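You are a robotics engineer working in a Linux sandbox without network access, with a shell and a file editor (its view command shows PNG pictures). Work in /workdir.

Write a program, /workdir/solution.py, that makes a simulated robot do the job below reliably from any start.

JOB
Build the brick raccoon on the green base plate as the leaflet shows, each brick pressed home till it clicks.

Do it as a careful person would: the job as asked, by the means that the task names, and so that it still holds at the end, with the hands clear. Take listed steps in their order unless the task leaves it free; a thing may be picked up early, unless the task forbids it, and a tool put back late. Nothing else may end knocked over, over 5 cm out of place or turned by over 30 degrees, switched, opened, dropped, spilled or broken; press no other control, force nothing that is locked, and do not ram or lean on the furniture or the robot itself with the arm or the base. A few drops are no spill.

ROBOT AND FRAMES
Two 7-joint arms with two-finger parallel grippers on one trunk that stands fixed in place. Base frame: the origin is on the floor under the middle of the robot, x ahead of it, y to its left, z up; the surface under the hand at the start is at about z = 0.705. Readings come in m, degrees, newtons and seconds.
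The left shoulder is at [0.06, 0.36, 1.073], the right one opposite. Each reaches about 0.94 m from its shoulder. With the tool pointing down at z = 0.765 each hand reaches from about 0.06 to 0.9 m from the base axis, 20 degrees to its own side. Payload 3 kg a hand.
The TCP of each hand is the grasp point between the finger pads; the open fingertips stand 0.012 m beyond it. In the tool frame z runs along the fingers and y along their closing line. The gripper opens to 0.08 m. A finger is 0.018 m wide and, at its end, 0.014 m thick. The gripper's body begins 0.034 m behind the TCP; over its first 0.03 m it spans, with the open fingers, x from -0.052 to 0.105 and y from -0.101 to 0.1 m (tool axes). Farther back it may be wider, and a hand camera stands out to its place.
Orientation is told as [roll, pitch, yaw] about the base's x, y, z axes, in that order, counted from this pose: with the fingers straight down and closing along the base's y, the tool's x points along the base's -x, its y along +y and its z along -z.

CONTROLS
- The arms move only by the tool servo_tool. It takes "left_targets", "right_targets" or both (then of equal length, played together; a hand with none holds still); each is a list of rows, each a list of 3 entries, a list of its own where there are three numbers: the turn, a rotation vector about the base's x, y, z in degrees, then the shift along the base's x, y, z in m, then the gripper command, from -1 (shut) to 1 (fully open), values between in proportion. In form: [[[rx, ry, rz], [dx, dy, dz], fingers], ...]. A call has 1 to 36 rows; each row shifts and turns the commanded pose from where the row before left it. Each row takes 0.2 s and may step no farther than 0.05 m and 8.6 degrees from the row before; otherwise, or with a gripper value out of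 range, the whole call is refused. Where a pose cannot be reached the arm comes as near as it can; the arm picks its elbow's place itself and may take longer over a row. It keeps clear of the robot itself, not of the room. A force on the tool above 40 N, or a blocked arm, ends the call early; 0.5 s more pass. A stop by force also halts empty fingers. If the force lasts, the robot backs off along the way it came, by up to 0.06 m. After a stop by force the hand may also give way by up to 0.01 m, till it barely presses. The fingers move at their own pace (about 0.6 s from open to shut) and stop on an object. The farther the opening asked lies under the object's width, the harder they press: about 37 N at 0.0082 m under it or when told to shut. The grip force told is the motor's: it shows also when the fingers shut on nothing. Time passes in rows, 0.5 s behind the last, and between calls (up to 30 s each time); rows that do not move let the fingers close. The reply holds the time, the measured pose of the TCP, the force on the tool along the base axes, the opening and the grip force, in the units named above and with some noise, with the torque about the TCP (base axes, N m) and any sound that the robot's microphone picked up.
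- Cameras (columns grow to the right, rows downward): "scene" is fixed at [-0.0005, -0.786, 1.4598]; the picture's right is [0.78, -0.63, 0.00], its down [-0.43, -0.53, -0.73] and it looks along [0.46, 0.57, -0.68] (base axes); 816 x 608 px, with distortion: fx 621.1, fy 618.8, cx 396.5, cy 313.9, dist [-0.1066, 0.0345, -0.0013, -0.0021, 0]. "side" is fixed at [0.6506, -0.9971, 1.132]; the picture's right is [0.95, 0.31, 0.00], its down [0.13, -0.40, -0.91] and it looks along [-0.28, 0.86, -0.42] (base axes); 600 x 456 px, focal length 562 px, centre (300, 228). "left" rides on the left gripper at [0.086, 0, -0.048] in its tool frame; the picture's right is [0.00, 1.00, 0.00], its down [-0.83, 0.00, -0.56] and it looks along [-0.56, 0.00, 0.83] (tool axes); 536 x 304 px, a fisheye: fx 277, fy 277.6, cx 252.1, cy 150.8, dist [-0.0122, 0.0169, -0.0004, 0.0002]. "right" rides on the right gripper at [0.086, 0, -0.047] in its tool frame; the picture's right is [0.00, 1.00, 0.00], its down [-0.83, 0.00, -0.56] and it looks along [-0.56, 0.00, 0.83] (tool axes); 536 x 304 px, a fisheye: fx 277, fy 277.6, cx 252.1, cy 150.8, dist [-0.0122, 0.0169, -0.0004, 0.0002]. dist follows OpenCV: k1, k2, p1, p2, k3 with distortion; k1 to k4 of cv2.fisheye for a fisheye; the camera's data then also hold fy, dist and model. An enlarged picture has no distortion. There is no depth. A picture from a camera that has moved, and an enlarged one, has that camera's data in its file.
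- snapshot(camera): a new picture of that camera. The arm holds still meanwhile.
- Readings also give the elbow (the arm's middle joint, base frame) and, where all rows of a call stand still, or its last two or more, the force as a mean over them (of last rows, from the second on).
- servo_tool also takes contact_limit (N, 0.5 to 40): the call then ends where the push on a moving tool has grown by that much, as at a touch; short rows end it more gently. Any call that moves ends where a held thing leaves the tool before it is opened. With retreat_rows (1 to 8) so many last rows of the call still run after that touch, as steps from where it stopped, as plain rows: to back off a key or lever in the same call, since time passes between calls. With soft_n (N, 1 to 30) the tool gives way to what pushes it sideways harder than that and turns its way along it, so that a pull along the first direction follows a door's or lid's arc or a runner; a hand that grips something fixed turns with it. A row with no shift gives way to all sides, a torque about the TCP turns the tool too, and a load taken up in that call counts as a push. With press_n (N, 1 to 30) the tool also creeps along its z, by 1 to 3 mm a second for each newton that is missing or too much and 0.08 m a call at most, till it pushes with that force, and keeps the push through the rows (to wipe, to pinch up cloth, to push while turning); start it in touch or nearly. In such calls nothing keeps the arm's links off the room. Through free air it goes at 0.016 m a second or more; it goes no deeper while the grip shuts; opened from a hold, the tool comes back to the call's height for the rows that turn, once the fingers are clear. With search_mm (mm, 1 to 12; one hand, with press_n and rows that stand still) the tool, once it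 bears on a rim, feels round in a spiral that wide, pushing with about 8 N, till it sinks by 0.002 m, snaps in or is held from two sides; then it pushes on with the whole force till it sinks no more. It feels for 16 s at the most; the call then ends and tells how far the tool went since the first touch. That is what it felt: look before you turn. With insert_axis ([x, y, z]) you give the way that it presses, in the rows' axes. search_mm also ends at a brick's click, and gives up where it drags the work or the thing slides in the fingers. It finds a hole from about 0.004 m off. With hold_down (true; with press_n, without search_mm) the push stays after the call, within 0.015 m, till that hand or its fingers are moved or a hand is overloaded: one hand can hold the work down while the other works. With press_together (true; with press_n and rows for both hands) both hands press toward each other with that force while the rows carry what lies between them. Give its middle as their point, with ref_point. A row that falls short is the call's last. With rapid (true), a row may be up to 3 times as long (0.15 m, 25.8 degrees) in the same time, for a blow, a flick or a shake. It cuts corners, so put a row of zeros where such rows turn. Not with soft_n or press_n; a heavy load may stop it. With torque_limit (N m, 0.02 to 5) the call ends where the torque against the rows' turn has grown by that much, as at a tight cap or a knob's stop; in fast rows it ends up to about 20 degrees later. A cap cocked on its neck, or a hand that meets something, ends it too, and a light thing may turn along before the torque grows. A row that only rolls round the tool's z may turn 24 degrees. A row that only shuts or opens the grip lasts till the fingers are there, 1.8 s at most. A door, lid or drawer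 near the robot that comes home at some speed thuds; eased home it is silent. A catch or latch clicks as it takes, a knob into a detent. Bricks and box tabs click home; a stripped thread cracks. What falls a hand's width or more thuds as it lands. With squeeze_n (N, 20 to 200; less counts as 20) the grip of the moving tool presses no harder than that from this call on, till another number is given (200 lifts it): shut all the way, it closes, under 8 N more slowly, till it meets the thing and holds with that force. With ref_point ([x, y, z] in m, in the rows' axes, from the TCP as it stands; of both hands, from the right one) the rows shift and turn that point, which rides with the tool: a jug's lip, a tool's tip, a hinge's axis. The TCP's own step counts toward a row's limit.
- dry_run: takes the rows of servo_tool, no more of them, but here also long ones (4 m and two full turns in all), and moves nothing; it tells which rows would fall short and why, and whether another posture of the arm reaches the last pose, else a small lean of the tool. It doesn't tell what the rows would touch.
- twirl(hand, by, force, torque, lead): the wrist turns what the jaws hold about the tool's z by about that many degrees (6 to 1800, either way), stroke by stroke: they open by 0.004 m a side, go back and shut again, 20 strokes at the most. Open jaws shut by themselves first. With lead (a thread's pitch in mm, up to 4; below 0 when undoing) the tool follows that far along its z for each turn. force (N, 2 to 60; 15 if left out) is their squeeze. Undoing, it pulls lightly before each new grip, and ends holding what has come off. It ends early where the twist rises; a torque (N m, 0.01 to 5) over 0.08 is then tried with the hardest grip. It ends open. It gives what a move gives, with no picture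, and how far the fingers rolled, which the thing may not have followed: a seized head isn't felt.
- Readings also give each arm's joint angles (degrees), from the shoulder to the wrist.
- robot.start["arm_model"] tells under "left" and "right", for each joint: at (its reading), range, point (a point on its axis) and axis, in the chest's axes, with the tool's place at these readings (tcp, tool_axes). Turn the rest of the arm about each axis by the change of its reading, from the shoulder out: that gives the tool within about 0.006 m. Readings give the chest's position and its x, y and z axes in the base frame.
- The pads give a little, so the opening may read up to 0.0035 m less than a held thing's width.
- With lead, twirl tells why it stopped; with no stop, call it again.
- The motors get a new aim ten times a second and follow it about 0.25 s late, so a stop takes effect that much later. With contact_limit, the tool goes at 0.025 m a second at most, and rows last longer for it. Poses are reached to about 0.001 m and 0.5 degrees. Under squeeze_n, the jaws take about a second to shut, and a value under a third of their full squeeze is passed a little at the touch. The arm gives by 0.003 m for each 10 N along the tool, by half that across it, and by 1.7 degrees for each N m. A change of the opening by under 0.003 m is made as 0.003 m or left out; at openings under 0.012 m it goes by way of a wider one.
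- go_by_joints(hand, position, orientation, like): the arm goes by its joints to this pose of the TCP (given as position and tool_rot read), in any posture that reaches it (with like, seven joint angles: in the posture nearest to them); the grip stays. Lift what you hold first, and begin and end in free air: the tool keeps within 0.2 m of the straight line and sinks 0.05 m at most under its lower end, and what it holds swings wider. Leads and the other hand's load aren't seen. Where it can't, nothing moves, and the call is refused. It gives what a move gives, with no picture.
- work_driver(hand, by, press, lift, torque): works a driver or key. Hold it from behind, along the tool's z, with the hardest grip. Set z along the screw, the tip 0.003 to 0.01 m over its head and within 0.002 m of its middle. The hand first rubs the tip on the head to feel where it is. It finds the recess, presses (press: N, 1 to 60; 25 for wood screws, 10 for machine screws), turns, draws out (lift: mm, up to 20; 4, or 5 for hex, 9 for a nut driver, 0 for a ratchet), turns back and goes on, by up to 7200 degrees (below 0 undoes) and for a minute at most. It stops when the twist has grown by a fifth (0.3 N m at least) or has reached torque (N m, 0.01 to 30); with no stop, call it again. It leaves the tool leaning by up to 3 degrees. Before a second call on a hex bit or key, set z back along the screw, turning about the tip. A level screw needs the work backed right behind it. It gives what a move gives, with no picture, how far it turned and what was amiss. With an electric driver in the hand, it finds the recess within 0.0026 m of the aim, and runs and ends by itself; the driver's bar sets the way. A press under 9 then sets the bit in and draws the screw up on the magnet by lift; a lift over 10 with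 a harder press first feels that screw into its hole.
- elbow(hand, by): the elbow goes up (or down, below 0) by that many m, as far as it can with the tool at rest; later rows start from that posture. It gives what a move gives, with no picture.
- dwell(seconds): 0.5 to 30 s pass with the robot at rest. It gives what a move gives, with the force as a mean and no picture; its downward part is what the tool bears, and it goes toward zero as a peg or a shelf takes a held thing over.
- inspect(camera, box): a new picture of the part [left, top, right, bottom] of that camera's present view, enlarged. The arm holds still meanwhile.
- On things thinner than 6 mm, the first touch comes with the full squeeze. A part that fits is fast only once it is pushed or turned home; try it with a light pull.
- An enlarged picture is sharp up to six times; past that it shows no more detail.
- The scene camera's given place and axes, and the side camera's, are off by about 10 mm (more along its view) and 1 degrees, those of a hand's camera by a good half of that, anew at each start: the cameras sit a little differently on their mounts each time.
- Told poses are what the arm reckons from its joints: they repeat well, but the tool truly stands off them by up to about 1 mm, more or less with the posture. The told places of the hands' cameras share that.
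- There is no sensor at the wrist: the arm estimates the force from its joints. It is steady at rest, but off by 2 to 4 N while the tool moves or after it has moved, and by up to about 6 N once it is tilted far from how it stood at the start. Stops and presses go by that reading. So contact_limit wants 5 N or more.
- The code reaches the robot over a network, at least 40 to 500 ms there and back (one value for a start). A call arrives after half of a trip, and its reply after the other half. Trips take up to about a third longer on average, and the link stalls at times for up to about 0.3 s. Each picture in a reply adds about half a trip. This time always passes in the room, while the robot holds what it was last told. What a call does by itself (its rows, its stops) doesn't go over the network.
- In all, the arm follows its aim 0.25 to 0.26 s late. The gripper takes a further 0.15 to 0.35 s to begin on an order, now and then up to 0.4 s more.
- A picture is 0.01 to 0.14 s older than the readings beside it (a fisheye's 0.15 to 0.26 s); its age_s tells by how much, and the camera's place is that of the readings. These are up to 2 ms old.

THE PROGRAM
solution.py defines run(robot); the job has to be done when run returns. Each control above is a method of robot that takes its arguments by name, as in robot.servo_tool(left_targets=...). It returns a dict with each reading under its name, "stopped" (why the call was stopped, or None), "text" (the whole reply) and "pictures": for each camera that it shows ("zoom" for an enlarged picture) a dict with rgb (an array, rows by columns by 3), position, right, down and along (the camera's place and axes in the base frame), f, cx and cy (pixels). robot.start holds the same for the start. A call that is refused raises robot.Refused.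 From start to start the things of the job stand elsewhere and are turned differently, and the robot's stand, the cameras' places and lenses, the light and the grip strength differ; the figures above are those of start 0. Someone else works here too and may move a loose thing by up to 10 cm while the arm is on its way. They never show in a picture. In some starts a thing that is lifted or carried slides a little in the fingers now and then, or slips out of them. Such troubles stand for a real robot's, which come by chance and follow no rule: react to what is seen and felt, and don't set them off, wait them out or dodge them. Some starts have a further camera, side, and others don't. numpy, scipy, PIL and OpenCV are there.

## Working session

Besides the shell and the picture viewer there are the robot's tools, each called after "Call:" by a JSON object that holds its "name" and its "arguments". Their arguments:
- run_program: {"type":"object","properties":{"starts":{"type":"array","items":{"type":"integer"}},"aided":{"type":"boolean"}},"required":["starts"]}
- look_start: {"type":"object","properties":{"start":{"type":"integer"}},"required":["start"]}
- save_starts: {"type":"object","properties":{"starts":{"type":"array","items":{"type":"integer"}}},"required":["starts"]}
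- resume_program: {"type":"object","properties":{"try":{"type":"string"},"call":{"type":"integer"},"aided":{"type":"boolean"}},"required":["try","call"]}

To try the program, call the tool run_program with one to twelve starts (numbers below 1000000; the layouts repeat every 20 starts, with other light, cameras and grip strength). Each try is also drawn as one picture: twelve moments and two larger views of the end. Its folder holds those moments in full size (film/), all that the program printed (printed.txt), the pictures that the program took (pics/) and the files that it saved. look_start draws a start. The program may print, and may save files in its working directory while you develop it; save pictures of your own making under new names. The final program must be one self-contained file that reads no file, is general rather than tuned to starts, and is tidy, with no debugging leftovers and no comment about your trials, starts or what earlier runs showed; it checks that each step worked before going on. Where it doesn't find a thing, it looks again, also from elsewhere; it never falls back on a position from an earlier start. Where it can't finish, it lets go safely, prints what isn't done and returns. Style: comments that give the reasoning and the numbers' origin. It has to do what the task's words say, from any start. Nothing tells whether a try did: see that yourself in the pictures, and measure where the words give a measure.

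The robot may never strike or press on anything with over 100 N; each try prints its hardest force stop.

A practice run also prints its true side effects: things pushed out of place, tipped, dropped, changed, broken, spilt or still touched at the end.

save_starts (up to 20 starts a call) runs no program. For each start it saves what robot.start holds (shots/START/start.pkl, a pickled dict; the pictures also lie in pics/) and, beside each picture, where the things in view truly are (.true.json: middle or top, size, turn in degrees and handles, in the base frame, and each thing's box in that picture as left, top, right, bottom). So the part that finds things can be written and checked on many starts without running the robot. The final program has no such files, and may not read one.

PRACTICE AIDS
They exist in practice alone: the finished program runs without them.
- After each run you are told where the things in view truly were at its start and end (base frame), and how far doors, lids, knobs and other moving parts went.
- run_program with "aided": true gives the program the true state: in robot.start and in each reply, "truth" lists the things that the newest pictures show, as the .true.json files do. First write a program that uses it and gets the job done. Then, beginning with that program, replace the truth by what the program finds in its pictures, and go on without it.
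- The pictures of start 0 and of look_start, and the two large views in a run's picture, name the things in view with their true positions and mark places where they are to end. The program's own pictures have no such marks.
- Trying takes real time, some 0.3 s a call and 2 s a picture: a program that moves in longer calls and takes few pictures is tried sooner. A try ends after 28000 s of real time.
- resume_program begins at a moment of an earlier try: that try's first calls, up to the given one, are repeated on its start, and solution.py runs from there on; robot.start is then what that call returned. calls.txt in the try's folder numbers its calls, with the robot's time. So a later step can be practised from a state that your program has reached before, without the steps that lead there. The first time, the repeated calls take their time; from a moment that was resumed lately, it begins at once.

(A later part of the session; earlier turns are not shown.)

```bash
cd /workdir && ls && wc -l src/*.py dev/* && cat mk.sh && cat src/0*.py src/10_geometry.py src/12_raccoon.py
```

```text
dev
mk.sh
pics
runs
shots
solution.py
src
start0
view
   126 src/10_geometry.py
    24 src/12_raccoon.py
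   196 src/20_vision.py
   115 src/22_search.py
   168 src/24_bricks.py
    76 src/26_table.py
   147 src/30_scene.py
   151 src/40_arm.py
   220 src/50_plan.py
   338 src/60_build.py
    75 dev/dbg.py
    18 dev/dv.py
    34 dev/e1.py
    14 dev/e2.py
    16 dev/e3.py
    23 dev/e4.py
    37 dev/e5.py
    19 dev/e6.py
    28 dev/e7.py
    62 dev/explib.py
    15 dev/mont.py
    19 dev/res.py
    18 dev/rp.py
     2 dev/show.sh
    21 dev/stats.py
    19 dev/sv.py
    19 dev/t1.py
    21 dev/t10.py
     5 dev/t11.py
    49 dev/t2.py
    16 dev/t3.py
    13 dev/t4.py
    31 dev/t5.py
    15 dev/t6.py
    16 dev/t7.py
    19 dev/t8.py
    31 dev/t9.py
  2216 total
#!/bin/bash
cd /workdir; cat src/*.py "$@" > solution.py; python -c "import ast;ast.parse(open('solution.py').read())" && wc -l solution.py
import functools
import itertools

import cv2
import numpy as np
from scipy.optimize import least_squares, linear_sum_assignment
from scipy.spatial.transform import Rotation

MM = 0.001
UP = np.array([0.0, 0.0, 1.0])

# Sizes of the bricks, measured in enlarged pictures against the 16 mm stud pitch.
PITCH = 16 * MM
HEIGHT = 19.2 * MM
PLATE_HEIGHT = 6.4 * MM
STUD_HEIGHT = 4.2 * MM
STUD_RADIUS = 4.6 * MM
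HOLE_RADIUS = 2.85 * MM
SLOPE_LIP = 7.1 * MM
PLAY = 0.1 * MM         # each wall stands so far inside its grid line
BEVEL = 0.1 * MM        # and the edges that show lie this much further in


def turn(axis, degrees):
    """Rotation matrix about a unit axis."""
    return cv2.Rodrigues(np.asarray(axis, float) * np.radians(degrees))[0]


def pose(place=(0, 0, 0), axes=None, yaw=0.0):
    """4 x 4 pose from a place and either its axes or a turn about the vertical."""
    T = np.eye(4)
    T[:3, :3] = turn(UP, yaw) if axes is None else axes
    T[:3, 3] = place
    return T


def inverse(T):
    return pose(-T[:3, :3].T @ T[:3, 3], T[:3, :3].T)


def carry(T, points):
    """Points of a frame, told in the frame's parent."""
    return np.asarray(points, float) @ T[:3, :3].T + T[:3, 3]


def turn_vector(R):
    """Rotation vector in degrees."""
    return Rotation.from_matrix(R).as_rotvec(degrees=True)


def blend(A, B, share):
    """The pose that lies this share of the way from A to B."""
    return pose(A[:3, 3] + share * (B - A)[:3, 3], turn(turn_vector(B[:3, :3] @ A[:3, :3].T), share) @ A[:3, :3])


def norm(v):
    return float(np.linalg.norm(v))


def unit(v):
    return v / np.maximum(np.linalg.norm(v, axis=-1, keepdims=True), 1e-12)


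def yaw_of(T):
    return float(np.degrees(np.arctan2(T[1, 0], T[0, 0])))


def wrap(angle, period=360.0):
    return (angle + period / 2) % period - period / 2


class Solid:
    """A convex prism (an x-z outline drawn out along y) with studs on top."""

    def __init__(self, outline, y_from, y_to, studs=()):
        n = len(outline)
        self.corners = np.array([(x, y, z) for y in (y_from, y_to) for x, z in outline])
        sides = np.roll(outline, -1, 0) - np.array(outline)
        normals = unit(np.array([(dz, 0, -dx) for dx, dz in sides]))
        self.normals = np.vstack([normals, [(0, -1, 0), (0, 1, 0)]])
        self.offsets = (self.corners @ self.normals.T).max(0)
        # Each edge: its two corners and the two faces that meet there.
        self.edges = [(i + k * n, (i + 1) % n + k * n, i, n + k) for k in (0, 1) for i in range(n)]
        self.edges += [(i, i + n, i, (i - 1) % n) for i in range(n)]
        self.studs = np.array(studs, float).reshape(-1, 3)
        self.low, self.high = self.corners.min(0), self.corners.max(0)
        self.middle = (self.low + self.high) / 2
        ring = STUD_RADIUS * np.array([(np.cos(a), np.sin(a), 0) for a in np.arange(8) * np.pi / 4])
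        self.hull = np.vstack([self.corners] + [stud + ring for stud in self.studs])

    def hides(self, points, eye, margin):
        """Which points (own frame) the solid, grown by margin, hides from the eye."""
        rays = eye - points
        gap = self.offsets + margin - points @ self.normals.T
        rate = rays @ self.normals.T
        at = gap / np.where(np.abs(rate) < 1e-12, 1e-12, rate)
        enter = np.where(rate <= -1e-12, at, 0).max(1).clip(0)
        hidden = enter < np.where(rate > -1e-12, at, 1).min(1)
        if len(self.studs):
            top = self.studs[0, 2] - 0.2 * MM
            rise = np.where(np.abs(rays[:, 2]) < 1e-9, 1e-9, rays[:, 2])
            ends = np.sort([(top - STUD_HEIGHT - points[:, 2]) / rise, (top - points[:, 2]) / rise], 0).clip(0, 1)
            apart = self.studs[None, :, :2] - points[:, None, :2]
            flat = rays[:, None, :2]
            at = (apart * flat).sum(2) / np.maximum((flat ** 2).sum(2), 1e-12)
            at = at.clip(ends[0][:, None], ends[1][:, None])
            near = ((apart - at[..., None] * flat) ** 2).sum(2) < (STUD_RADIUS + 0.7 * MM) ** 2
            hidden |= near.any(1) & (ends[1] > ends[0])
        return hidden


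def block(low, high):
    return Solid([(low[0], low[2]), (high[0], low[2]), (high[0], high[2]), (low[0], high[2])], low[1], high[1])


def brick_solid(length, width, height=HEIGHT, sloped=False):
    """A brick with its origin in the middle of its underside; a slope falls toward +x."""
    a, b = (n * PITCH / 2 - PLAY - BEVEL for n in (length, width))
    roof = [(a, SLOPE_LIP), (0, height - BEVEL)] if sloped else [(a, height - BEVEL)]
    studs = [((i - (length - 1) / 2) * PITCH, (j - (width - 1) / 2) * PITCH, height + STUD_HEIGHT)
             for i in range(1 if sloped else length) for j in range(width)]
    return Solid([(-a, BEVEL), (a, BEVEL)] + roof + [(-a, height - BEVEL)], -b, b, studs)


SHAPES = {"2x2": brick_solid(2, 2), "2x3": brick_solid(3, 2), "2x6": brick_solid(6, 2),
          "slope": brick_solid(2, 2, sloped=True), "plate": brick_solid(10, 6, PLATE_HEIGHT)}


class Slot:
    """Where the leaflet puts a brick, in the plate's frame: x along the plate, y to the back."""

    def __init__(self, step, colour, shape, x, y=0, yaw=0):
        self.step, self.colour, self.shape, self.solid = step, colour, shape, SHAPES[shape]
        self.pose = pose((x * PITCH, y * PITCH, PLATE_HEIGHT + (step - 2) * HEIGHT), yaw=yaw)

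    def __str__(self):
        return f"step {self.step}: {self.colour} {self.shape} at stud {self.pose[0, 3] / PITCH:+.0f}"


# The leaflet's steps 2 to 9, a layer each (step 1 is the bare plate). Places are in studs from the plate's
# middle. Within a step the middle brick goes first, so that none has to be fitted in between two others.
RACCOON = [Slot(*row) for row in (
    (2, "black", "2x3", -3, -0.5, 90), (2, "black", "2x3", 1, -0.5, 90), (2, "grey", "2x2", 4),
    (3, "grey", "2x6", -1), (3, "black", "2x2", 4),
    (4, "white", "2x2", -1), (4, "grey", "2x2", -3), (4, "grey", "2x2", 1), (4, "grey", "2x2", 4),
    (5, "white", "2x2", -1), (5, "grey", "slope", -3, 0, 180), (5, "grey", "slope", 1), (5, "black", "slope", 4),
    (6, "white", "2x6", -1),
    (7, "grey", "2x2", -1), (7, "black", "2x2", -3), (7, "black", "2x2", 1),
    (8, "grey", "2x6", -1),
    (9, "black", "slope", -3), (9, "black", "slope", 1, 0, 180))]cat: 'src/0*.py': No such file or directory
```

```bash
cd /workdir && cat src/60_build.py
```

```text
# Where a brick is tried, in mm along the tool's x and y, if it has landed on top of the studs. It finds its way
# from about 1.1 mm off, and the pictures are least sure along x, toward the camera.
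NUDGES = [(0, 0), (0, 0), (0.8, 0), (-0.8, 0), (0, 0.8), (0, -0.8), (1.5, 0), (-1.5, 0)]


class Stuck(Exception):
    """The job can't go on."""


def held_pose(view, arm, shape, expected, blockers):
    """Fit of the brick in the fingers. It can have slid along the pads and turned about the closing line only."""
    model, axes = MODELS[shape], arm.tool[:3, :3]
    starts = [spun(expected, a, axes[:, 1], arm.tool[:3, 3]) for a in (0, -4, 4, -8, 8, -13, 13, -19, 19, -26, 26)]
    found = EdgeMaps(view, arm.tool[:3, 3], 0.45 * MM).best(model, starts, lattice(12 * MM, 0, 10 * MM, MM) @ axes.T, 3, blockers)
    fits = [fit_model(model, start, [view], [3 * MM, 0.7 * MM, 3 * MM, 0.4, 3, 0.5], axes, blockers=blockers)
            for start in [expected] + [T for _, T in found]]
    # On a long brick, a fit one stud off is nearly as good; the grip as it was last seen has the benefit of the doubt.
    return max(fits, key=lambda fit: fit.quality - 5 * norm(fit.pose[:3, 3] - expected[:3, 3]))


class Builder:
    """Does the job: looks the table over, then fetches and presses brick after brick."""

    def __init__(self, robot):
        self.robot = robot
        self.arms = [Arm(robot, "left"), Arm(robot, "right")]
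        self.active = None
        self.scene = self.planner = None
        self.held = None        # the brick in the active hand, with its pose in the tool frame
        self.sightings = 0      # how many pictures have shown it so
        self.fresh = []         # the bricks seen from close by since anything was last touched

    # Moving about

    def park(self, arm):
        rest = tool_pose((0.42, arm.sign * 0.5, 1.05))
        if self.planner:
            arm.follow(self.planner.route(arm, rest, np.zeros((0, 3))))
        else:
            arm.go(rest)

    def use(self, arm):
        """Only one arm is over the work at a time."""
        if self.active not in (None, arm):
            self.park(self.active)
        self.active = arm

    def travel(self, arm, goal, opening=None, rest=1):
        self.use(arm)
        arm.opening = arm.opening if opening is None else opening
        load = carry(self.held.pose, self.held.solid.hull) if self.held else np.zeros((0, 3))
        return arm.follow(self.planner.route(arm, goal, load) + [goal] * rest)

    def rise(self, arm, by):
        return arm.go(pose(by * UP) @ arm.aim, pace=0.025)

    # Looking

    def overlook(self, arm, point, radius=0.23):
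        """A view from 0.36 m above. With the hand pitched by 20 degrees, the camera looks nearly straight down."""
        goal = arm.drawn_in(tool_pose((point[0] + 0.02, point[1], self.scene.table + 0.305), 0, 20))
        self.travel(arm, goal, None if self.held else WIDEST, rest=2)
        return Colours(arm.look(np.append(point[:2], self.scene.table), radius))

    def find_plate(self):
        """A first place for the plate, from the left hand sweeping the middle of the table."""
        arm, table = self.arms[0], 0.705
        self.active = arm
        for x, y in ((0.62, 0.0), (0.55, 0.0), (0.62, 0.2), (0.6, -0.15), (0.42, 0.0)):
            arm.go(arm.drawn_in(tool_pose((x - 0.12, y + 0.1, 1.03), 0, 5)), rest=2)
            fit = find_bare_plate(arm.look(np.array([x, y, table]), 0.27), table)
            if fit:
                return pose(np.append(fit.pose[:2, 3], table), yaw=yaw_of(fit.pose))
        raise Stuck("the green plate was not found")

    def calibrate(self, arm):
        """Find how the arm's camera sits on its hand, from four slanted views of the bare plate."""
        for _ in range(3):
            plate, views, plates = self.scene.plate[:3, 3], [], []
            for yaw, pitch, roll in ((0, 0, 20), (-45, 12, 0), (0, 0, -20), (45, -12, 0)):
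                tool = tool_pose((0, 0, 0), arm.bearing(plate) / 2 + yaw, pitch, roll)
                camera = tool @ CAMERA_MOUNT
                self.travel(arm, arm.drawn_in(pose(plate - 0.23 * camera[:3, 2] - camera[:3, 3]) @ tool), rest=2)
                view = arm.look(plate, 0.115)
                fit = find_bare_plate(view, self.scene.table)
                if fit:
                    views.append(view)
                    plates.append(fit.pose)
            if len(views) == 4:
                correction, found, miss = solve_mount(views, plates)
                if miss < 0.6 * MM:
                    arm.correction, self.scene.plate = correction, found
                    return found[2, 3]
            # The views disagree: the plate may have been moved meanwhile.
            fit = find_bare_plate(self.overlook(arm, plate).view, self.scene.table)
            if fit:
                self.scene.plate = pose(np.append(fit.pose[:2, 3], self.scene.table), yaw=yaw_of(fit.pose))
        raise Stuck(f"the {arm.side} camera could not be calibrated on the plate")

    def survey(self):
        """Calibrate the cameras and find the plate, the trays, the bricks and what else stands on the table."""
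        self.park(self.arms[1])
        scene = self.scene = Scene(self.find_plate())
        self.planner = Planner(scene, self.arms)
        levels, above, behind = [], [], []
        for arm in self.arms:
            levels.append(self.calibrate(arm))
            plate = scene.plate[:3, 3]
            for y in (0.09, 0.3, 0.51):
                above.append((self.overlook(arm, plate + [-0.09, arm.sign * y, 0]), arm.fingers()))
            self.travel(arm, arm.drawn_in(tool_pose((plate[0] + 0.02, plate[1] + arm.sign * 0.25, 1.05))), rest=2)
            behind.append((Colours(arm.look(plate + [0.15, arm.sign * 0.25, 0], 0.33)), arm.fingers()))
        scene.table = scene.plate[2, 3] = np.mean(levels)
        scene.trays = find_trays([colours for colours, _ in above], plate - [0.05, 0, 0], scene.table)
        for colours, fingers in above:
            scene.notice(colours, fingers, lambda points: scene.work_area(points, 0.045))
        known = scene.parts() + [(brick.solid, brick.pose) for brick in scene.loose]
        scene.set_clutter(find_clutter([(colours, known + fingers) for colours, fingers in above + behind],
                                       plate * [1, 0, 1], scene.table))
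        self.planner.face()
        if scene.missing():
            self.search()

    def arm_for(self, point):
        """The arm that is at work if it can look down on the point, or else the one on that side."""
        over = tool_pose((point[0], point[1], self.scene.table + 0.2))
        if self.active and self.active.slack(over) > 0.02 and self.active.sign * point[1] > -0.2:
            return self.active
        return self.arms[int(point[1] < 0)]

    def search(self, around=None):
        """Look for the missing bricks: first around a point, then all over the table."""
        scene = self.scene
        rows = [np.mean([T[0, 3] for T in scene.trays] or [scene.plate[0, 3]]) + x for x in (-0.06, 0.06)]
        points = [np.array([x, y, scene.table]) for x in rows for y in (0.0, 0.28, 0.55, -0.28, -0.55)]
        if around is not None:
            points = [around] + sorted(points, key=lambda point: norm(point - around))
        for point in points:
            arm = self.arm_for(point)
            colours = self.overlook(arm, point, 0.2)
            if norm((point - scene.plate[:3, 3])[:2]) < 0.15:
                scene.track(colours, arm.fingers()) or scene.track(colours, arm.fingers(), wide=True)
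            scene.notice(colours, arm.fingers(), lambda points: scene.work_area(points, 0.07))
            if not scene.missing():
                return

    def examine(self, move):
        """Look at the move's brick and its neighbours from 0.1 m above, with the hand turned as it will grip."""
        arm, brick, scene = move.arm, move.brick, self.scene
        over = pose(0.09 * UP) @ brick.pose @ move.grip.pose
        points = carry(over, hand_points(WIDEST))
        while clearance(points, scene.boxes()) < 0.01:
            over, points = pose(0.01 * UP) @ over, points + 0.01 * UP
        self.travel(arm, over, move.opening, rest=2)
        colours = Colours(arm.look(brick.middle, brick.solid.high[0] + 0.065))
        seen, _ = scene.notice(colours, arm.fingers(), lambda points: np.linalg.norm(points - brick.middle, axis=-1) < 0.075)
        self.fresh += seen
        if not any(other.overlaps(brick) for other in seen):
            if brick in scene.loose:
                scene.loose.remove(brick)
            self.search(brick.middle)

    def find_building(self, arm):
        """Find the plate again after it was moved."""
        plate = self.scene.plate[:3, 3]
        for shift in ((-0.03, 0, 0), (-0.08, 0.08, 0), (0.03, -0.08, 0)):
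            colours = self.overlook(arm, plate + shift, 0.2)
            if self.scene.track(colours, self.in_the_way(arm), wide=True):
                return
        raise Stuck("the plate was not found again")

    def in_the_way(self, arm):
        return arm.fingers() + ([(self.held.solid, arm.tool @ self.held.pose)] if self.held else [])

    # Handling

    def holding(self, move):
        """The pads give, so the opening reads up to 3.5 mm less than the brick's width."""
        return -4 * MM < move.arm.width - move.grip.width < 1.5 * MM

    def pick(self, move):
        arm, brick = move.arm, move.brick
        tool = pose(brick.pose[:3, 3], yaw=yaw_of(brick.pose)) @ move.grip.pose
        above = pose((brick.pose[2, 3] + 0.033 + TIP - tool[2, 3]) * UP) @ tool
        self.fresh = []
        if not (self.travel(arm, above, move.opening) and arm.go(tool, contact_limit=9)):
            self.rise(arm, 0.04)
            return False
        arm.go(arm.aim, opening=SHUT, rest=1)
        if not self.holding(move):
            arm.go(arm.aim, opening=move.opening, rest=1)
            self.rise(arm, 0.04)
            return False
        self.scene.loose.remove(brick)
        brick.pose = inverse(move.grip.pose)
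        self.held, self.sightings = brick, 0
        return True

    def let_go(self, move):
        arm = move.arm
        arm.go(arm.aim, opening=move.grip.width + RELEASE, rest=1)
        self.held = None

    def lost(self, move):
        """The brick has slipped out; it will lie somewhere below."""
        self.held = None
        move.arm.opening = WIDEST
        self.search(move.arm.tool[:3, 3])

    def sight(self, arm):
        """A view that takes in the held brick and what is under it: all from 12 to 66 degrees off the tool's axis."""
        return Colours(arm.look(carry(arm.tool, (0.01, 0, 0.045)), 0.06))

    def measure_grip(self, arm, view):
        """Update the held brick's pose in the fingers; False if it can't be made out."""
        brick = self.held
        fit = held_pose(view, arm, brick.shape, arm.tool @ brick.pose, arm.fingers())
        if fit.quality < 0.5:
            return False
        # One picture tells the pose to about 0.4 mm. Unless the brick has slid, the mean of all counts.
        seen = inverse(arm.tool) @ fit.pose
        apart = np.linalg.norm(carry(seen, brick.solid.corners) - carry(brick.pose, brick.solid.corners), axis=1).max()
        self.sightings = self.sightings + 1 if apart < 1.8 * MM else 1
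        brick.pose = blend(brick.pose, seen, 1 / min(self.sightings, 3))
        return True

    def set_down(self, move):
        arm, brick = move.arm, self.held
        self.travel(arm, pose(0.035 * UP) @ move.goal @ move.grip.pose, rest=2)
        if not self.holding(move):
            return self.lost(move)
        self.measure_grip(arm, self.sight(arm).view)
        tool = move.goal @ inverse(brick.pose)
        arm.go(pose(0.3 * MM * UP) @ tool, contact_limit=8)
        self.let_go(move)
        self.rise(arm, 0.03)
        brick.pose, brick.quality = move.goal, 0.0
        self.scene.loose.append(brick)

    def take_aim(self, arm, seat):
        """From a new picture: the pose of the TCP with the held brick in its seat, or None."""
        colours = self.sight(arm)
        fit = self.measure_grip(arm, colours.view) and self.scene.track(colours, self.in_the_way(arm))
        return fit.pose @ seat @ inverse(self.held.pose) if fit else None

    def place(self, move):
        """Bring the held brick to its slot and press it home."""
        arm, slot, scene = move.arm, move.slot, self.scene
        seat = inverse(scene.plate) @ move.goal
        # On the way down the brick keeps 1.2 mm off a neighbour, so as not to land on its edge.
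        aside = sum(1.2 * MM * np.sign(slot.pose[0, 3] - other.pose[0, 3]) for other in scene.built
                    if other.step == slot.step and abs(other.pose[0, 3] - slot.pose[0, 3]) < 2.5 * PITCH)
        low, pokes = False, 0
        for _ in range(20):
            if not low:
                self.travel(arm, pose(HOVER * UP) @ scene.plate @ seat @ inverse(self.held.pose))
            if not self.holding(move):
                return self.lost(move)
            tool = self.take_aim(arm, seat)
            if tool is None or norm((tool - arm.tool)[:2, 3]) > 5 * MM:
                if low:
                    self.rise(arm, HOVER)
                elif tool is None:
                    self.find_building(arm)
                low = False
                continue
            beside = pose(aside * scene.plate[:3, 0]) @ tool
            if not low:
                low = arm.go(pose((HOVER - 3 * MM) * UP) @ beside, pose(7 * MM * UP) @ beside, contact_limit=8)
                continue
            nudge = tool[:3, :3] @ np.append(NUDGES[pokes % len(NUDGES)], 0) * MM
            if self.press(arm, pose(nudge) @ tool, (3.6 + 0.1 * pokes) * MM):
                break
            pokes += 1
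            arm.go(pose(7 * MM * UP) @ beside)
        else:
            raise Stuck(f"could not seat {slot}")
        self.let_go(move)
        self.rise(arm, 0.03)
        scene.add(slot)
        scene.track(self.sight(arm), arm.fingers())
        return True

    def press(self, arm, tool, taken):
        """Push the brick into its seat, a few newtons more each call. True once it has clicked."""
        arm.home_in(pose(5.5 * MM * UP) @ tool, 0.35 * MM, 3)
        # Under load the arm gives away from its shoulder too, the more the lower it works.
        inward = unit((arm.shoulder - tool[:3, 3]) * [1, 1, 0]) * 0.7 * (arm.shoulder[2] - tool[2, 3])
        depth, clicked = 0.0, False
        while not clicked:
            load = max(0.0, depth + (arm.tool - tool)[2, 3] - 4 * MM)
            if not arm.go(pose(load * inward - depth * UP) @ tool, pushing=True, pace=3 * MM) and not self.heard(arm):
                return False
            clicked = self.heard(arm)
            if not clicked and ((arm.tool - tool)[2, 3] > taken or arm.force[2] > 35 or depth > 20 * MM):
                break
            depth += (2.2 if arm.force[2] < 27 else 1.0) * MM
        arm.go(arm.tool, pushing=True)
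        return clicked or self.heard(arm)

    @staticmethod
    def heard(arm):
        return "heard: click" in arm.reply["text"]

    def fill(self, slot):
        searches = 0
        for _ in range(20):
            move = self.planner.next_move(slot)
            if move is None:
                searches += 1
                if searches > 2:
                    raise Stuck(f"no brick within reach for {slot}")
                self.search()
            elif move.brick not in self.fresh:
                self.examine(move)
            elif self.pick(move):
                if not move.slot:
                    self.set_down(move)
                elif self.place(move):
                    return
        raise Stuck(f"too many tries for {slot}")

    def build(self):
        for slot in RACCOON:
            if slot not in self.scene.built:
                self.fill(slot)


def run(robot):
    builder = Builder(robot)
    try:
        builder.survey()
        builder.build()
    except Stuck as reason:
        print("Not done:", reason)
    builder.park(builder.active)
```

```bash
cd /workdir && cat src/40_arm.py src/50_plan.py
```

```text
FINGERS_DOWN = np.diag([-1.0, 1.0, -1.0])
WIDEST = 0.08
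SHUT = 0.0


def tool_pose(place, yaw=0.0, pitch=0.0, roll=0.0):
    """A pose of the TCP; the angles count from fingers down, as in the readings."""
    return pose(place, Rotation.from_euler("xyz", [roll, pitch, yaw], degrees=True).as_matrix() @ FINGERS_DOWN)


def heading_of(tool):
    """Yaw of a tool pose, taken from its closing line, which stays level when the hand pitches."""
    return float(np.degrees(np.arctan2(-tool[0, 1], tool[1, 1])))


class Arm:
    """One arm with its gripper and camera. The rows of servo_tool build on the commanded pose, kept in `aim`."""

    def __init__(self, robot, side):
        self.robot, self.side, self.reply = robot, side, robot.start
        self.sign = 1 if side == "left" else -1
        self.lens = robot.start["pictures"][side]
        self.correction = np.eye(4)
        self.opening = WIDEST
        self.aim = self.tool
        joints = robot.start["arm_model"][side]
        points = np.array(joints["point"])
        self.shoulder = np.array(robot.start["chest position"]) + points[0]
        self.stretch = norm(points[3] - points[1]) + norm(points[4] - points[3])
        to_wrist = points[4] - joints["tcp"]
        self.wrist_behind = -float(to_wrist @ joints["tool_axes"][2])
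        self.wrist_aside = float(np.sqrt(to_wrist @ to_wrist - self.wrist_behind ** 2))

    @property
    def tool(self):
        roll, pitch, yaw = self.reply[self.side + "_tool_rot"]
        return tool_pose(self.reply[self.side + "_position"], yaw, pitch, roll)

    @property
    def width(self):
        return self.reply[self.side + "_grip_width"]

    @property
    def force(self):
        return np.array(self.reply[self.side + "_ft_force"])

    def slack(self, tool):
        """By how much the wrist stays within the stretched arm's length at this pose."""
        apart = tool[:3, 3] - self.wrist_behind * tool[:3, 2] - self.shoulder
        along = apart @ tool[:3, 2]
        return self.stretch - np.hypot(along, norm(apart - along * tool[:3, 2]) - self.wrist_aside)

    def bearing(self, place):
        return float(np.degrees(np.arctan2(*(place - self.shoulder)[1::-1])))

    def twist(self, tool):
        """The last joint's angle at this pose, counted from the middle of its range (-209 to 119 degrees)."""
        return wrap(heading_of(tool) - self.bearing(tool[:3, 3]) + 45 * self.sign)

    def reaches(self, tool):
        """The last joint has 164 degrees each way, of which 20 are left for the elbow's swing."""
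        return self.slack(tool) > 12 * MM and abs(self.twist(tool)) < 144

    def drawn_in(self, tool):
        """The pose, moved toward the shoulder as far as it takes to be reached at ease."""
        inward = unit((self.shoulder - tool[:3, 3]) * [1, 1, 0])
        for _ in range(60):
            if self.slack(tool) > 25 * MM:
                break
            tool = pose(inward * 0.01) @ tool
        return tool

    def between(self, start, end, pace):
        """Poses along a straight way, turning the way round that keeps the last joint within its range."""
        yaw = heading_of(start)
        sweep = self.twist(end) - self.twist(start) + wrap(self.bearing(end[:3, 3]) - self.bearing(start[:3, 3]))
        lean = turn_vector(turn(UP, -yaw - sweep) @ end[:3, :3] @ start[:3, :3].T @ turn(UP, yaw))
        shift = end[:3, 3] - start[:3, 3]
        count = int(max(1, np.ceil(norm(shift) / pace), np.ceil((abs(sweep) + norm(lean)) / 8.0)))
        return [pose(start[:3, 3] + share * shift,
                     turn(UP, yaw + share * sweep) @ turn(lean, share) @ turn(UP, -yaw) @ start[:3, :3])
                for share in np.arange(1, count + 1) / count]

    def follow(self, poses, pushing=False, **options):
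        """Play the poses as rows; False if the arm was stopped or fell short."""
        for first in range(0, len(poses), 36):
            rows = []
            for T in poses[first:first + 36]:
                rows.append([turn_vector(T[:3, :3] @ self.aim[:3, :3].T).round(5).tolist(),
                             (T[:3, 3] - self.aim[:3, 3]).round(7).tolist(), 2 * self.opening / WIDEST - 1])
                self.aim = T
            self.reply = self.robot.servo_tool(**{self.side + "_targets": rows}, **options)
            miss = 0.0 if pushing else norm((self.tool - self.aim)[:3, 3])
            if self.reply["stopped"] or "commanded pose is now" in self.reply["text"] or miss > 6 * MM:
                self.aim = self.tool        # the next rows build on where the arm has got to
                return False
            # The joints move in ticks that scatter the TCP by about 0.3 mm round its command. Making up for
            # each miss in full would double that, so small misses go into a running mean.
            if not pushing:
                self.aim = blend(self.aim, self.tool, 1.0 if miss > 1.5 * MM else 0.35)
        return True

    def go(self, *targets, opening=None, pace=0.04, rest=1, **options):
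        """Straight ways through the targets, at `pace` m a row, with `rest` still rows to settle."""
        self.opening = self.opening if opening is None else opening
        poses = [self.aim]
        for target in targets:
            poses += self.between(poses[-1], target, pace)
        return self.follow(poses[1:] + poses[-1:] * rest, **options)

    def home_in(self, target, tolerance, tries):
        """Go to a pose close by, anew while the TCP stands farther beside it than the tolerance."""
        for _ in range(tries):
            if norm((self.tool - target)[:2, 3]) < tolerance and norm((self.tool - target)[:3, 3]) < 1.0 * MM:
                break
            self.go(target)

    def fingers(self):
        """The fingers as they stand now, as solids that hide things from the camera."""
        half = self.width / 2
        spans = [(-0.01, 0.0095, half - 0.5 * MM, half + 0.016), (-0.04, -0.008, half + 0.004, half + 0.028)]
        return [(block((-0.011, min(sign * a, sign * b), low), (0.011, max(sign * a, sign * b), high)), self.tool)
                for low, high, a, b in spans for sign in (1, -1)]

    def look(self, point, radius):
        """An enlarged picture with the point in its middle and `radius` round it."""
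        sight = carry(inverse(self.tool @ CAMERA_MOUNT @ self.correction), point)
        depth = max(sight[2], 0.02)
        reply = self.robot.inspect(camera=self.side, box=zoom_box(self.lens, sight[:2] / depth, radius / depth))
        return View(reply["pictures"]["zoom"], self.correction)


def zoom_box(lens, middle, half):
    """The fisheye box whose enlargement is the square round `middle` (both as tangents of the view angle).

    The enlargement is the smallest undistorted square about the box, so a flat box sets it by its width.
    """
    rows, columns = lens["rgb"].shape[:2]
    matrix = np.array([[lens["f"], 0, lens["cx"]], [0, lens["fy"], lens["cy"]], [0, 0, 1]])

    def misses(box):
        grid = np.array([[(x, box[2] + y) for x in np.linspace(box[0], box[1], 5) for y in (-8, 8)]])
        flat = cv2.fisheye.undistortPoints(grid, matrix, np.asarray(lens["dist"], float))[0]
        low, high = flat.min(0), flat.max(0)
        return [low[0] - middle[0] + half, high[0] - middle[0] - half, (low[1] + high[1]) / 2 - middle[1]]

    left, right, row = least_squares(misses, [columns * 0.4, columns * 0.6, rows / 2], diff_step=1e-3,
                                     bounds=([0, 40, 8], [columns - 40, columns, rows - 8])).x
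    return [int(min(left, right - 30)), int(row - 8), int(np.ceil(right)), int(row + 8)]


TIP = 12 * MM           # the fingertips stand so far beyond the TCP
HOVER = 30 * MM         # a brick this far over its seat clears the studs of its neighbours by 6 mm
RELEASE = 7 * MM        # the fingers open by this much to let go


@functools.lru_cache(None)
def hand_points(opening):
    """Points on the hand's underside, in the tool frame. The sizes are from pictures of one hand taken by the other."""
    half = opening / 2
    patches = [(-0.0095, 0.0095, sign * half, sign * (half + 0.0155), TIP, 0.005) for sign in (1, -1)]        # pads
    patches += [(-0.011, 0.011, sign * half, sign * (half + 0.027), -0.012, 0.011) for sign in (1, -1)]      # knuckles
    patches += [(-0.03, 0.03, -0.102, 0.102, -0.034, 0.02),         # housing
                (-0.052, 0.105, -0.022, 0.022, -0.036, 0.022),      # camera, and the plug on the other side
                (-0.055, 0.055, -0.06, 0.06, -0.1, 0.03)]           # wrist
    return np.array([(x, y, z) for x0, x1, y0, y1, z, step in patches
                     for x in np.linspace(x0, x1, int(np.ceil(abs(x1 - x0) / step)) + 1)
                     for y in np.linspace(y0, y1, int(np.ceil(abs(y1 - y0) / step)) + 1)])


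class Grip:
    """A way to hold an upright brick. `pose` is the TCP's in the brick's frame; only a `firm` grip presses."""

    def __init__(self, shape, quarter, tips, offset):
        self.pose = pose(yaw=90 * quarter) @ tool_pose((offset, 0, tips + TIP))
        self.width = round(2 * (SHAPES[shape].high[1 - quarter % 2] + BEVEL), 4)
        self.firm = offset == 0 and 7 * MM < tips < 11 * MM
        self.cost = abs(tips - 7.5 * MM) / (3 * MM) + abs(offset) / (8 * MM)


def grips_of(shape):
    """Fingertips 7.5 mm over a brick's underside pass the studs it is pressed onto. At 10.8 mm they pass the rim
    beside a brick in a tray, at 15.8 mm beside one on the table. A slope's low lip takes them at 2.5 mm."""
    grips = []
    for quarter in range(4):
        along, across = SHAPES[shape].high[[quarter % 2, 1 - quarter % 2]]
        lipped = shape == "slope" and quarter % 2
        offsets = np.arange(-int(along / (6 * MM)), int(along / (6 * MM)) + 1) * 5 * MM
        for tips, offset in itertools.product([2.5 * MM] if lipped else [7.5 * MM, 10.8 * MM, 15.8 * MM], offsets):
            grip = Grip(shape, quarter, tips, offset)
            on_roof = shape == "slope" and not lipped and grip.pose[0, 3] > (12 * MM - tips) * 1.3 + 5 * MM
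            if across < 0.03 and not on_roof:
                grips.append(grip)
    return sorted(grips, key=lambda grip: grip.cost)


GRIPS = {shape: grips_of(shape) for shape in QUARTERS}


class Move:
    """An arm takes a brick by a grip and brings it to `goal`: its slot, or (slot None) a free spot."""

    def __init__(self, arm, brick, grip, opening, cost, goal=None, slot=None):
        self.arm, self.brick, self.grip, self.opening = arm, brick, grip, opening
        self.cost, self.goal, self.slot = cost, goal, slot

    def to(self, goal, cost, slot=None):
        return Move(self.arm, self.brick, self.grip, self.opening, self.cost + cost, goal, slot)


def cheapest(moves):
    return min(moves, key=lambda move: move.cost, default=None)


class Planner:
    """Chooses the brick, the arm and the grip. Costs count about one for each millimetre of room that is lacking."""

    def __init__(self, scene, arms):
        self.scene, self.arms = scene, arms

    def strain(self, arm, tool, points):
        """What speaks against this pose: a stretched arm, a wound-up wrist, the leaflet or toys near the hand."""
        near = clearance(points, self.scene.clutter)
        return (max(0.0, 0.04 - arm.slack(tool)) / 0.01 + max(0.0, abs(arm.twist(tool)) - 110) / 20
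                + 3 * max(0.0, -arm.sign * tool[1, 3]) + max(0.0, 0.01 - near) / (1.5 * MM))

    def holds(self, brick, boxes, firm_only=False):
        """The moves that get hold of a brick among the boxes, easiest grips first."""
        boxes = boxes[level_gaps(brick.middle[None], boxes)[0] < 0.17]
        upright = pose(brick.pose[:3, 3], yaw=yaw_of(brick.pose))
        for grip in GRIPS[brick.shape]:
            tool = upright @ grip.pose
            arms = [arm for arm in self.arms if arm.reaches(tool)]
            if not arms or firm_only and not grip.firm:
                continue
            # The fingers open as far as leaves equal room inside and outside of them.
            room, opening = max((min(gap, clearance(carry(tool, hand_points(grip.width + 2 * gap)), boxes)), grip.width + 2 * gap)
                                for gap in (2 * MM, 3 * MM, 4.5 * MM))
            if room > 1.3 * MM:
                for arm in arms:
                    strain = self.strain(arm, tool, carry(tool, hand_points(opening)))
                    yield Move(arm, brick, grip, opening, grip.cost + max(0.0, 3.3 - room / MM) * 2 + strain)

    def landing(self, move, goal, boxes):
        """The cost of letting go of the move's brick at this pose, or None if the hand can't get there."""
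        tool = goal @ move.grip.pose
        if not move.arm.reaches(tool):
            return None
        points = carry(tool, hand_points(move.grip.width + RELEASE))
        return self.strain(move.arm, tool, points) if clearance(points, boxes) > 1.5 * MM else None

    def others(self, *bricks):
        return [other for other in self.scene.loose if other not in bricks]

    def seatings(self, move, slot, boxes):
        """The ways in which a held brick goes into the slot."""
        for quarter in range(0, 4, QUARTERS[slot.shape]):
            goal = self.scene.plate @ slot.pose @ pose(yaw=90 * quarter)
            cost = self.landing(move, goal, boxes)
            if cost is not None:
                yield move.to(goal, cost, slot)

    def direct(self, brick, slot, boxes):
        return cheapest(seating for move in self.holds(brick, boxes, True) for seating in self.seatings(move, slot, boxes))

    def spots(self, brick, near, boxes):
        """Free places for the brick, nearest first. All lie between the trays' outer corners, so on the table."""
        scene = self.scene
        corners = [carry(T, lattice(1, 1, step=1) * np.append(TRAY_HALF, 0)) for T in scene.trays]
        corners = np.vstack(corners + [[other.middle for other in scene.loose + [brick]], [scene.plate[:3, 3]]])
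        outline = cv2.convexHull(corners[:, :2].astype(np.float32))
        grid = level_grid(scene.plate[:3, 3], (0.3, 0.6), 0.015, scene.table).reshape(-1, 3)
        grid = grid[level_gaps(grid, np.vstack([boxes, scene.clutter])).min(1) > norm(brick.solid.high[:2]) + 12 * MM]
        grid = [spot for spot in grid if cv2.pointPolygonTest(outline, (spot[0], spot[1]), True) > 0.02]
        return sorted((np.append(spot[:2], scene.floor_at(spot)) for spot in grid), key=lambda spot: norm(spot - near))

    def shift(self, brick, serves, moves=None):
        """A move that sets the brick down where `serves(brick there, boxes)` holds."""
        boxes = self.scene.boxes(self.others(brick))
        moves = sorted(self.holds(brick, boxes) if moves is None else moves, key=lambda move: move.cost)
        moves = [move for arm in self.arms for move in [m for m in moves if m.arm is arm][:4]]
        spots = self.spots(brick, 0.5 * (brick.middle + self.scene.plate[:3, 3]), boxes) if moves else []
        best, tried = None, []
        for spot in spots:
            if any(norm(spot - other) < 0.04 for other in tried):
                continue
            tried.append(spot)
            for yaw in (0, 45, -45, 90, -90, 135, -135, 180):
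                there = Brick(brick.shape, pose(spot, yaw=yaw_of(brick.pose) + yaw), 1, 0, 0)
                costs = [self.landing(move, there.pose, boxes) for move in moves]
                move = cheapest(m.to(there.pose, c + abs(yaw) / 180 + len(tried) / 4) for m, c in zip(moves, costs) if c is not None)
                if move and (best is None or move.cost < best.cost):
                    after = serves(there, boxes)
                    if after and (best is None or move.cost + after.cost < best.cost):
                        best = move.to(move.goal, after.cost)
            if best and best.cost < min(move.cost for move in moves) + len(tried) / 4 + 1.5:
                break
        return best

    def stays_handy(self, brick, boxes):
        """A hold that the brick will still offer beside the finished raccoon."""
        finished = np.vstack([boxes, self.scene.boxes([], RACCOON)])
        return cheapest(self.holds(brick, finished, True))

    def free_up(self, bricks, serves):
        """A move that sets one of the bricks down where it serves, or else takes a neighbour out of its way."""
        move = cheapest(filter(None, (self.shift(brick, serves) for brick in bricks)))
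        pairs = [(brick, other) for brick in bricks for other in self.others(brick) if norm(other.middle - brick.middle) < 0.11]
        pairs.sort(key=lambda pair: (not any(self.holds(pair[0], self.scene.boxes(self.others(*pair)))),
                                     norm(pair[0].middle - pair[1].middle)))
        for _, other in pairs:
            move = move or self.shift(other, self.stays_handy)
        return move

    def next_move(self, slot):
        """The next move toward filling the slot, or None."""
        scene = self.scene
        bricks = [brick for brick in scene.loose if (brick.colour, brick.shape) == (slot.colour, slot.shape)]
        directs = [move for move in (self.direct(brick, slot, scene.boxes(self.others(brick))) for brick in bricks) if move]
        # Once the building has grown by this brick, the hand may not get down beside it any more.
        now, grown = scene.boxes([]), scene.boxes([], scene.built + [slot])
        for brick in scene.loose:
            if norm(brick.middle - scene.plate[:3, 3]) < 0.2 and any(self.holds(brick, now)) and not any(self.holds(brick, grown)):
                move = cheapest(move for move in directs if move.brick is brick) or self.free_up([brick], self.stays_handy)
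                if move:
                    return move
        # Bricks near the plate go first for the same reason.
        move = min(directs, key=lambda move: move.cost + 10 * min(norm(move.brick.middle - scene.plate[:3, 3]), 0.25), default=None)
        if move and move.cost < 12:
            return move
        detour = self.free_up(bricks, lambda there, boxes: self.direct(there, slot, boxes))
        return detour if detour and (move is None or detour.cost + 6 < move.cost) else move

    def face(self):
        """The plate looks the same turned half round; build the way round that is easier on the arms."""
        def effort(plate):
            tools = [[plate @ slot.pose @ pose(yaw=-yaw_of(slot.pose) + half) @ GRIPS["2x2"][0].pose for half in (0, 180)]
                     for slot in RACCOON]
            return sum(min(self.strain(arm, tool, carry(tool, hand_points(0.04))) + 10 * (not arm.reaches(tool)) for tool in pair)
                       for pair in tools for arm in self.arms)
        self.scene.plate = min((self.scene.plate, self.scene.plate @ pose(yaw=180)), key=effort)

    def route(self, arm, goal, load):
        """Poses of a way to the goal that keeps as low as the things on the table allow.

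        load: points of what the hand holds, in the tool frame. The hand turns on the way, or before it sets out,
        or short of the goal, whichever keeps it lowest.
        """
        scene, start = self.scene, arm.aim
        points = np.vstack([hand_points(round(max(arm.width, arm.opening), 3)), load])
        boxes = scene.boxes()
        short = pose(unit((arm.shoulder - goal[:3, 3]) * [1, 1, 0]) * 0.07) @ goal
        ways = []
        for stops in ([goal], [pose(start[:3, 3], goal[:3, :3]), goal], [short, goal]):
            way = [start]
            for stop in stops:
                way += arm.between(way[-1], stop, 0.035)
            heights = []
            for T in way:
                hand = carry(T, points)
                lacking = [scene.table + 0.035 - hand[:, 2].min(), 0.0]
                for group, beside, over in ((boxes, 0.02, 5 * MM), (scene.clutter, 0.0, 0.0)):
                    lacking.append(np.where(level_gaps(hand, group) < beside, group[:, 5] + over - hand[:, 2:], 0).max(initial=0))
                heights.append(T[2, 3] + max(lacking))
            count = np.arange(len(way))
            heights = (np.array(heights) - 0.03 * (np.abs(count - count[:, None]) - 1).clip(0)).max(1)
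            ways.append((heights.max() + 0.002 * len(way), [pose(np.append(T[:2, 3], z), T[:3, :3]) for T, z in zip(way, heights)]))
        way = min(ways, key=lambda item: item[0])[1]
        return arm.between(start, way[0], 0.035) + way[1:] + arm.between(way[-1], goal, 0.035)
```

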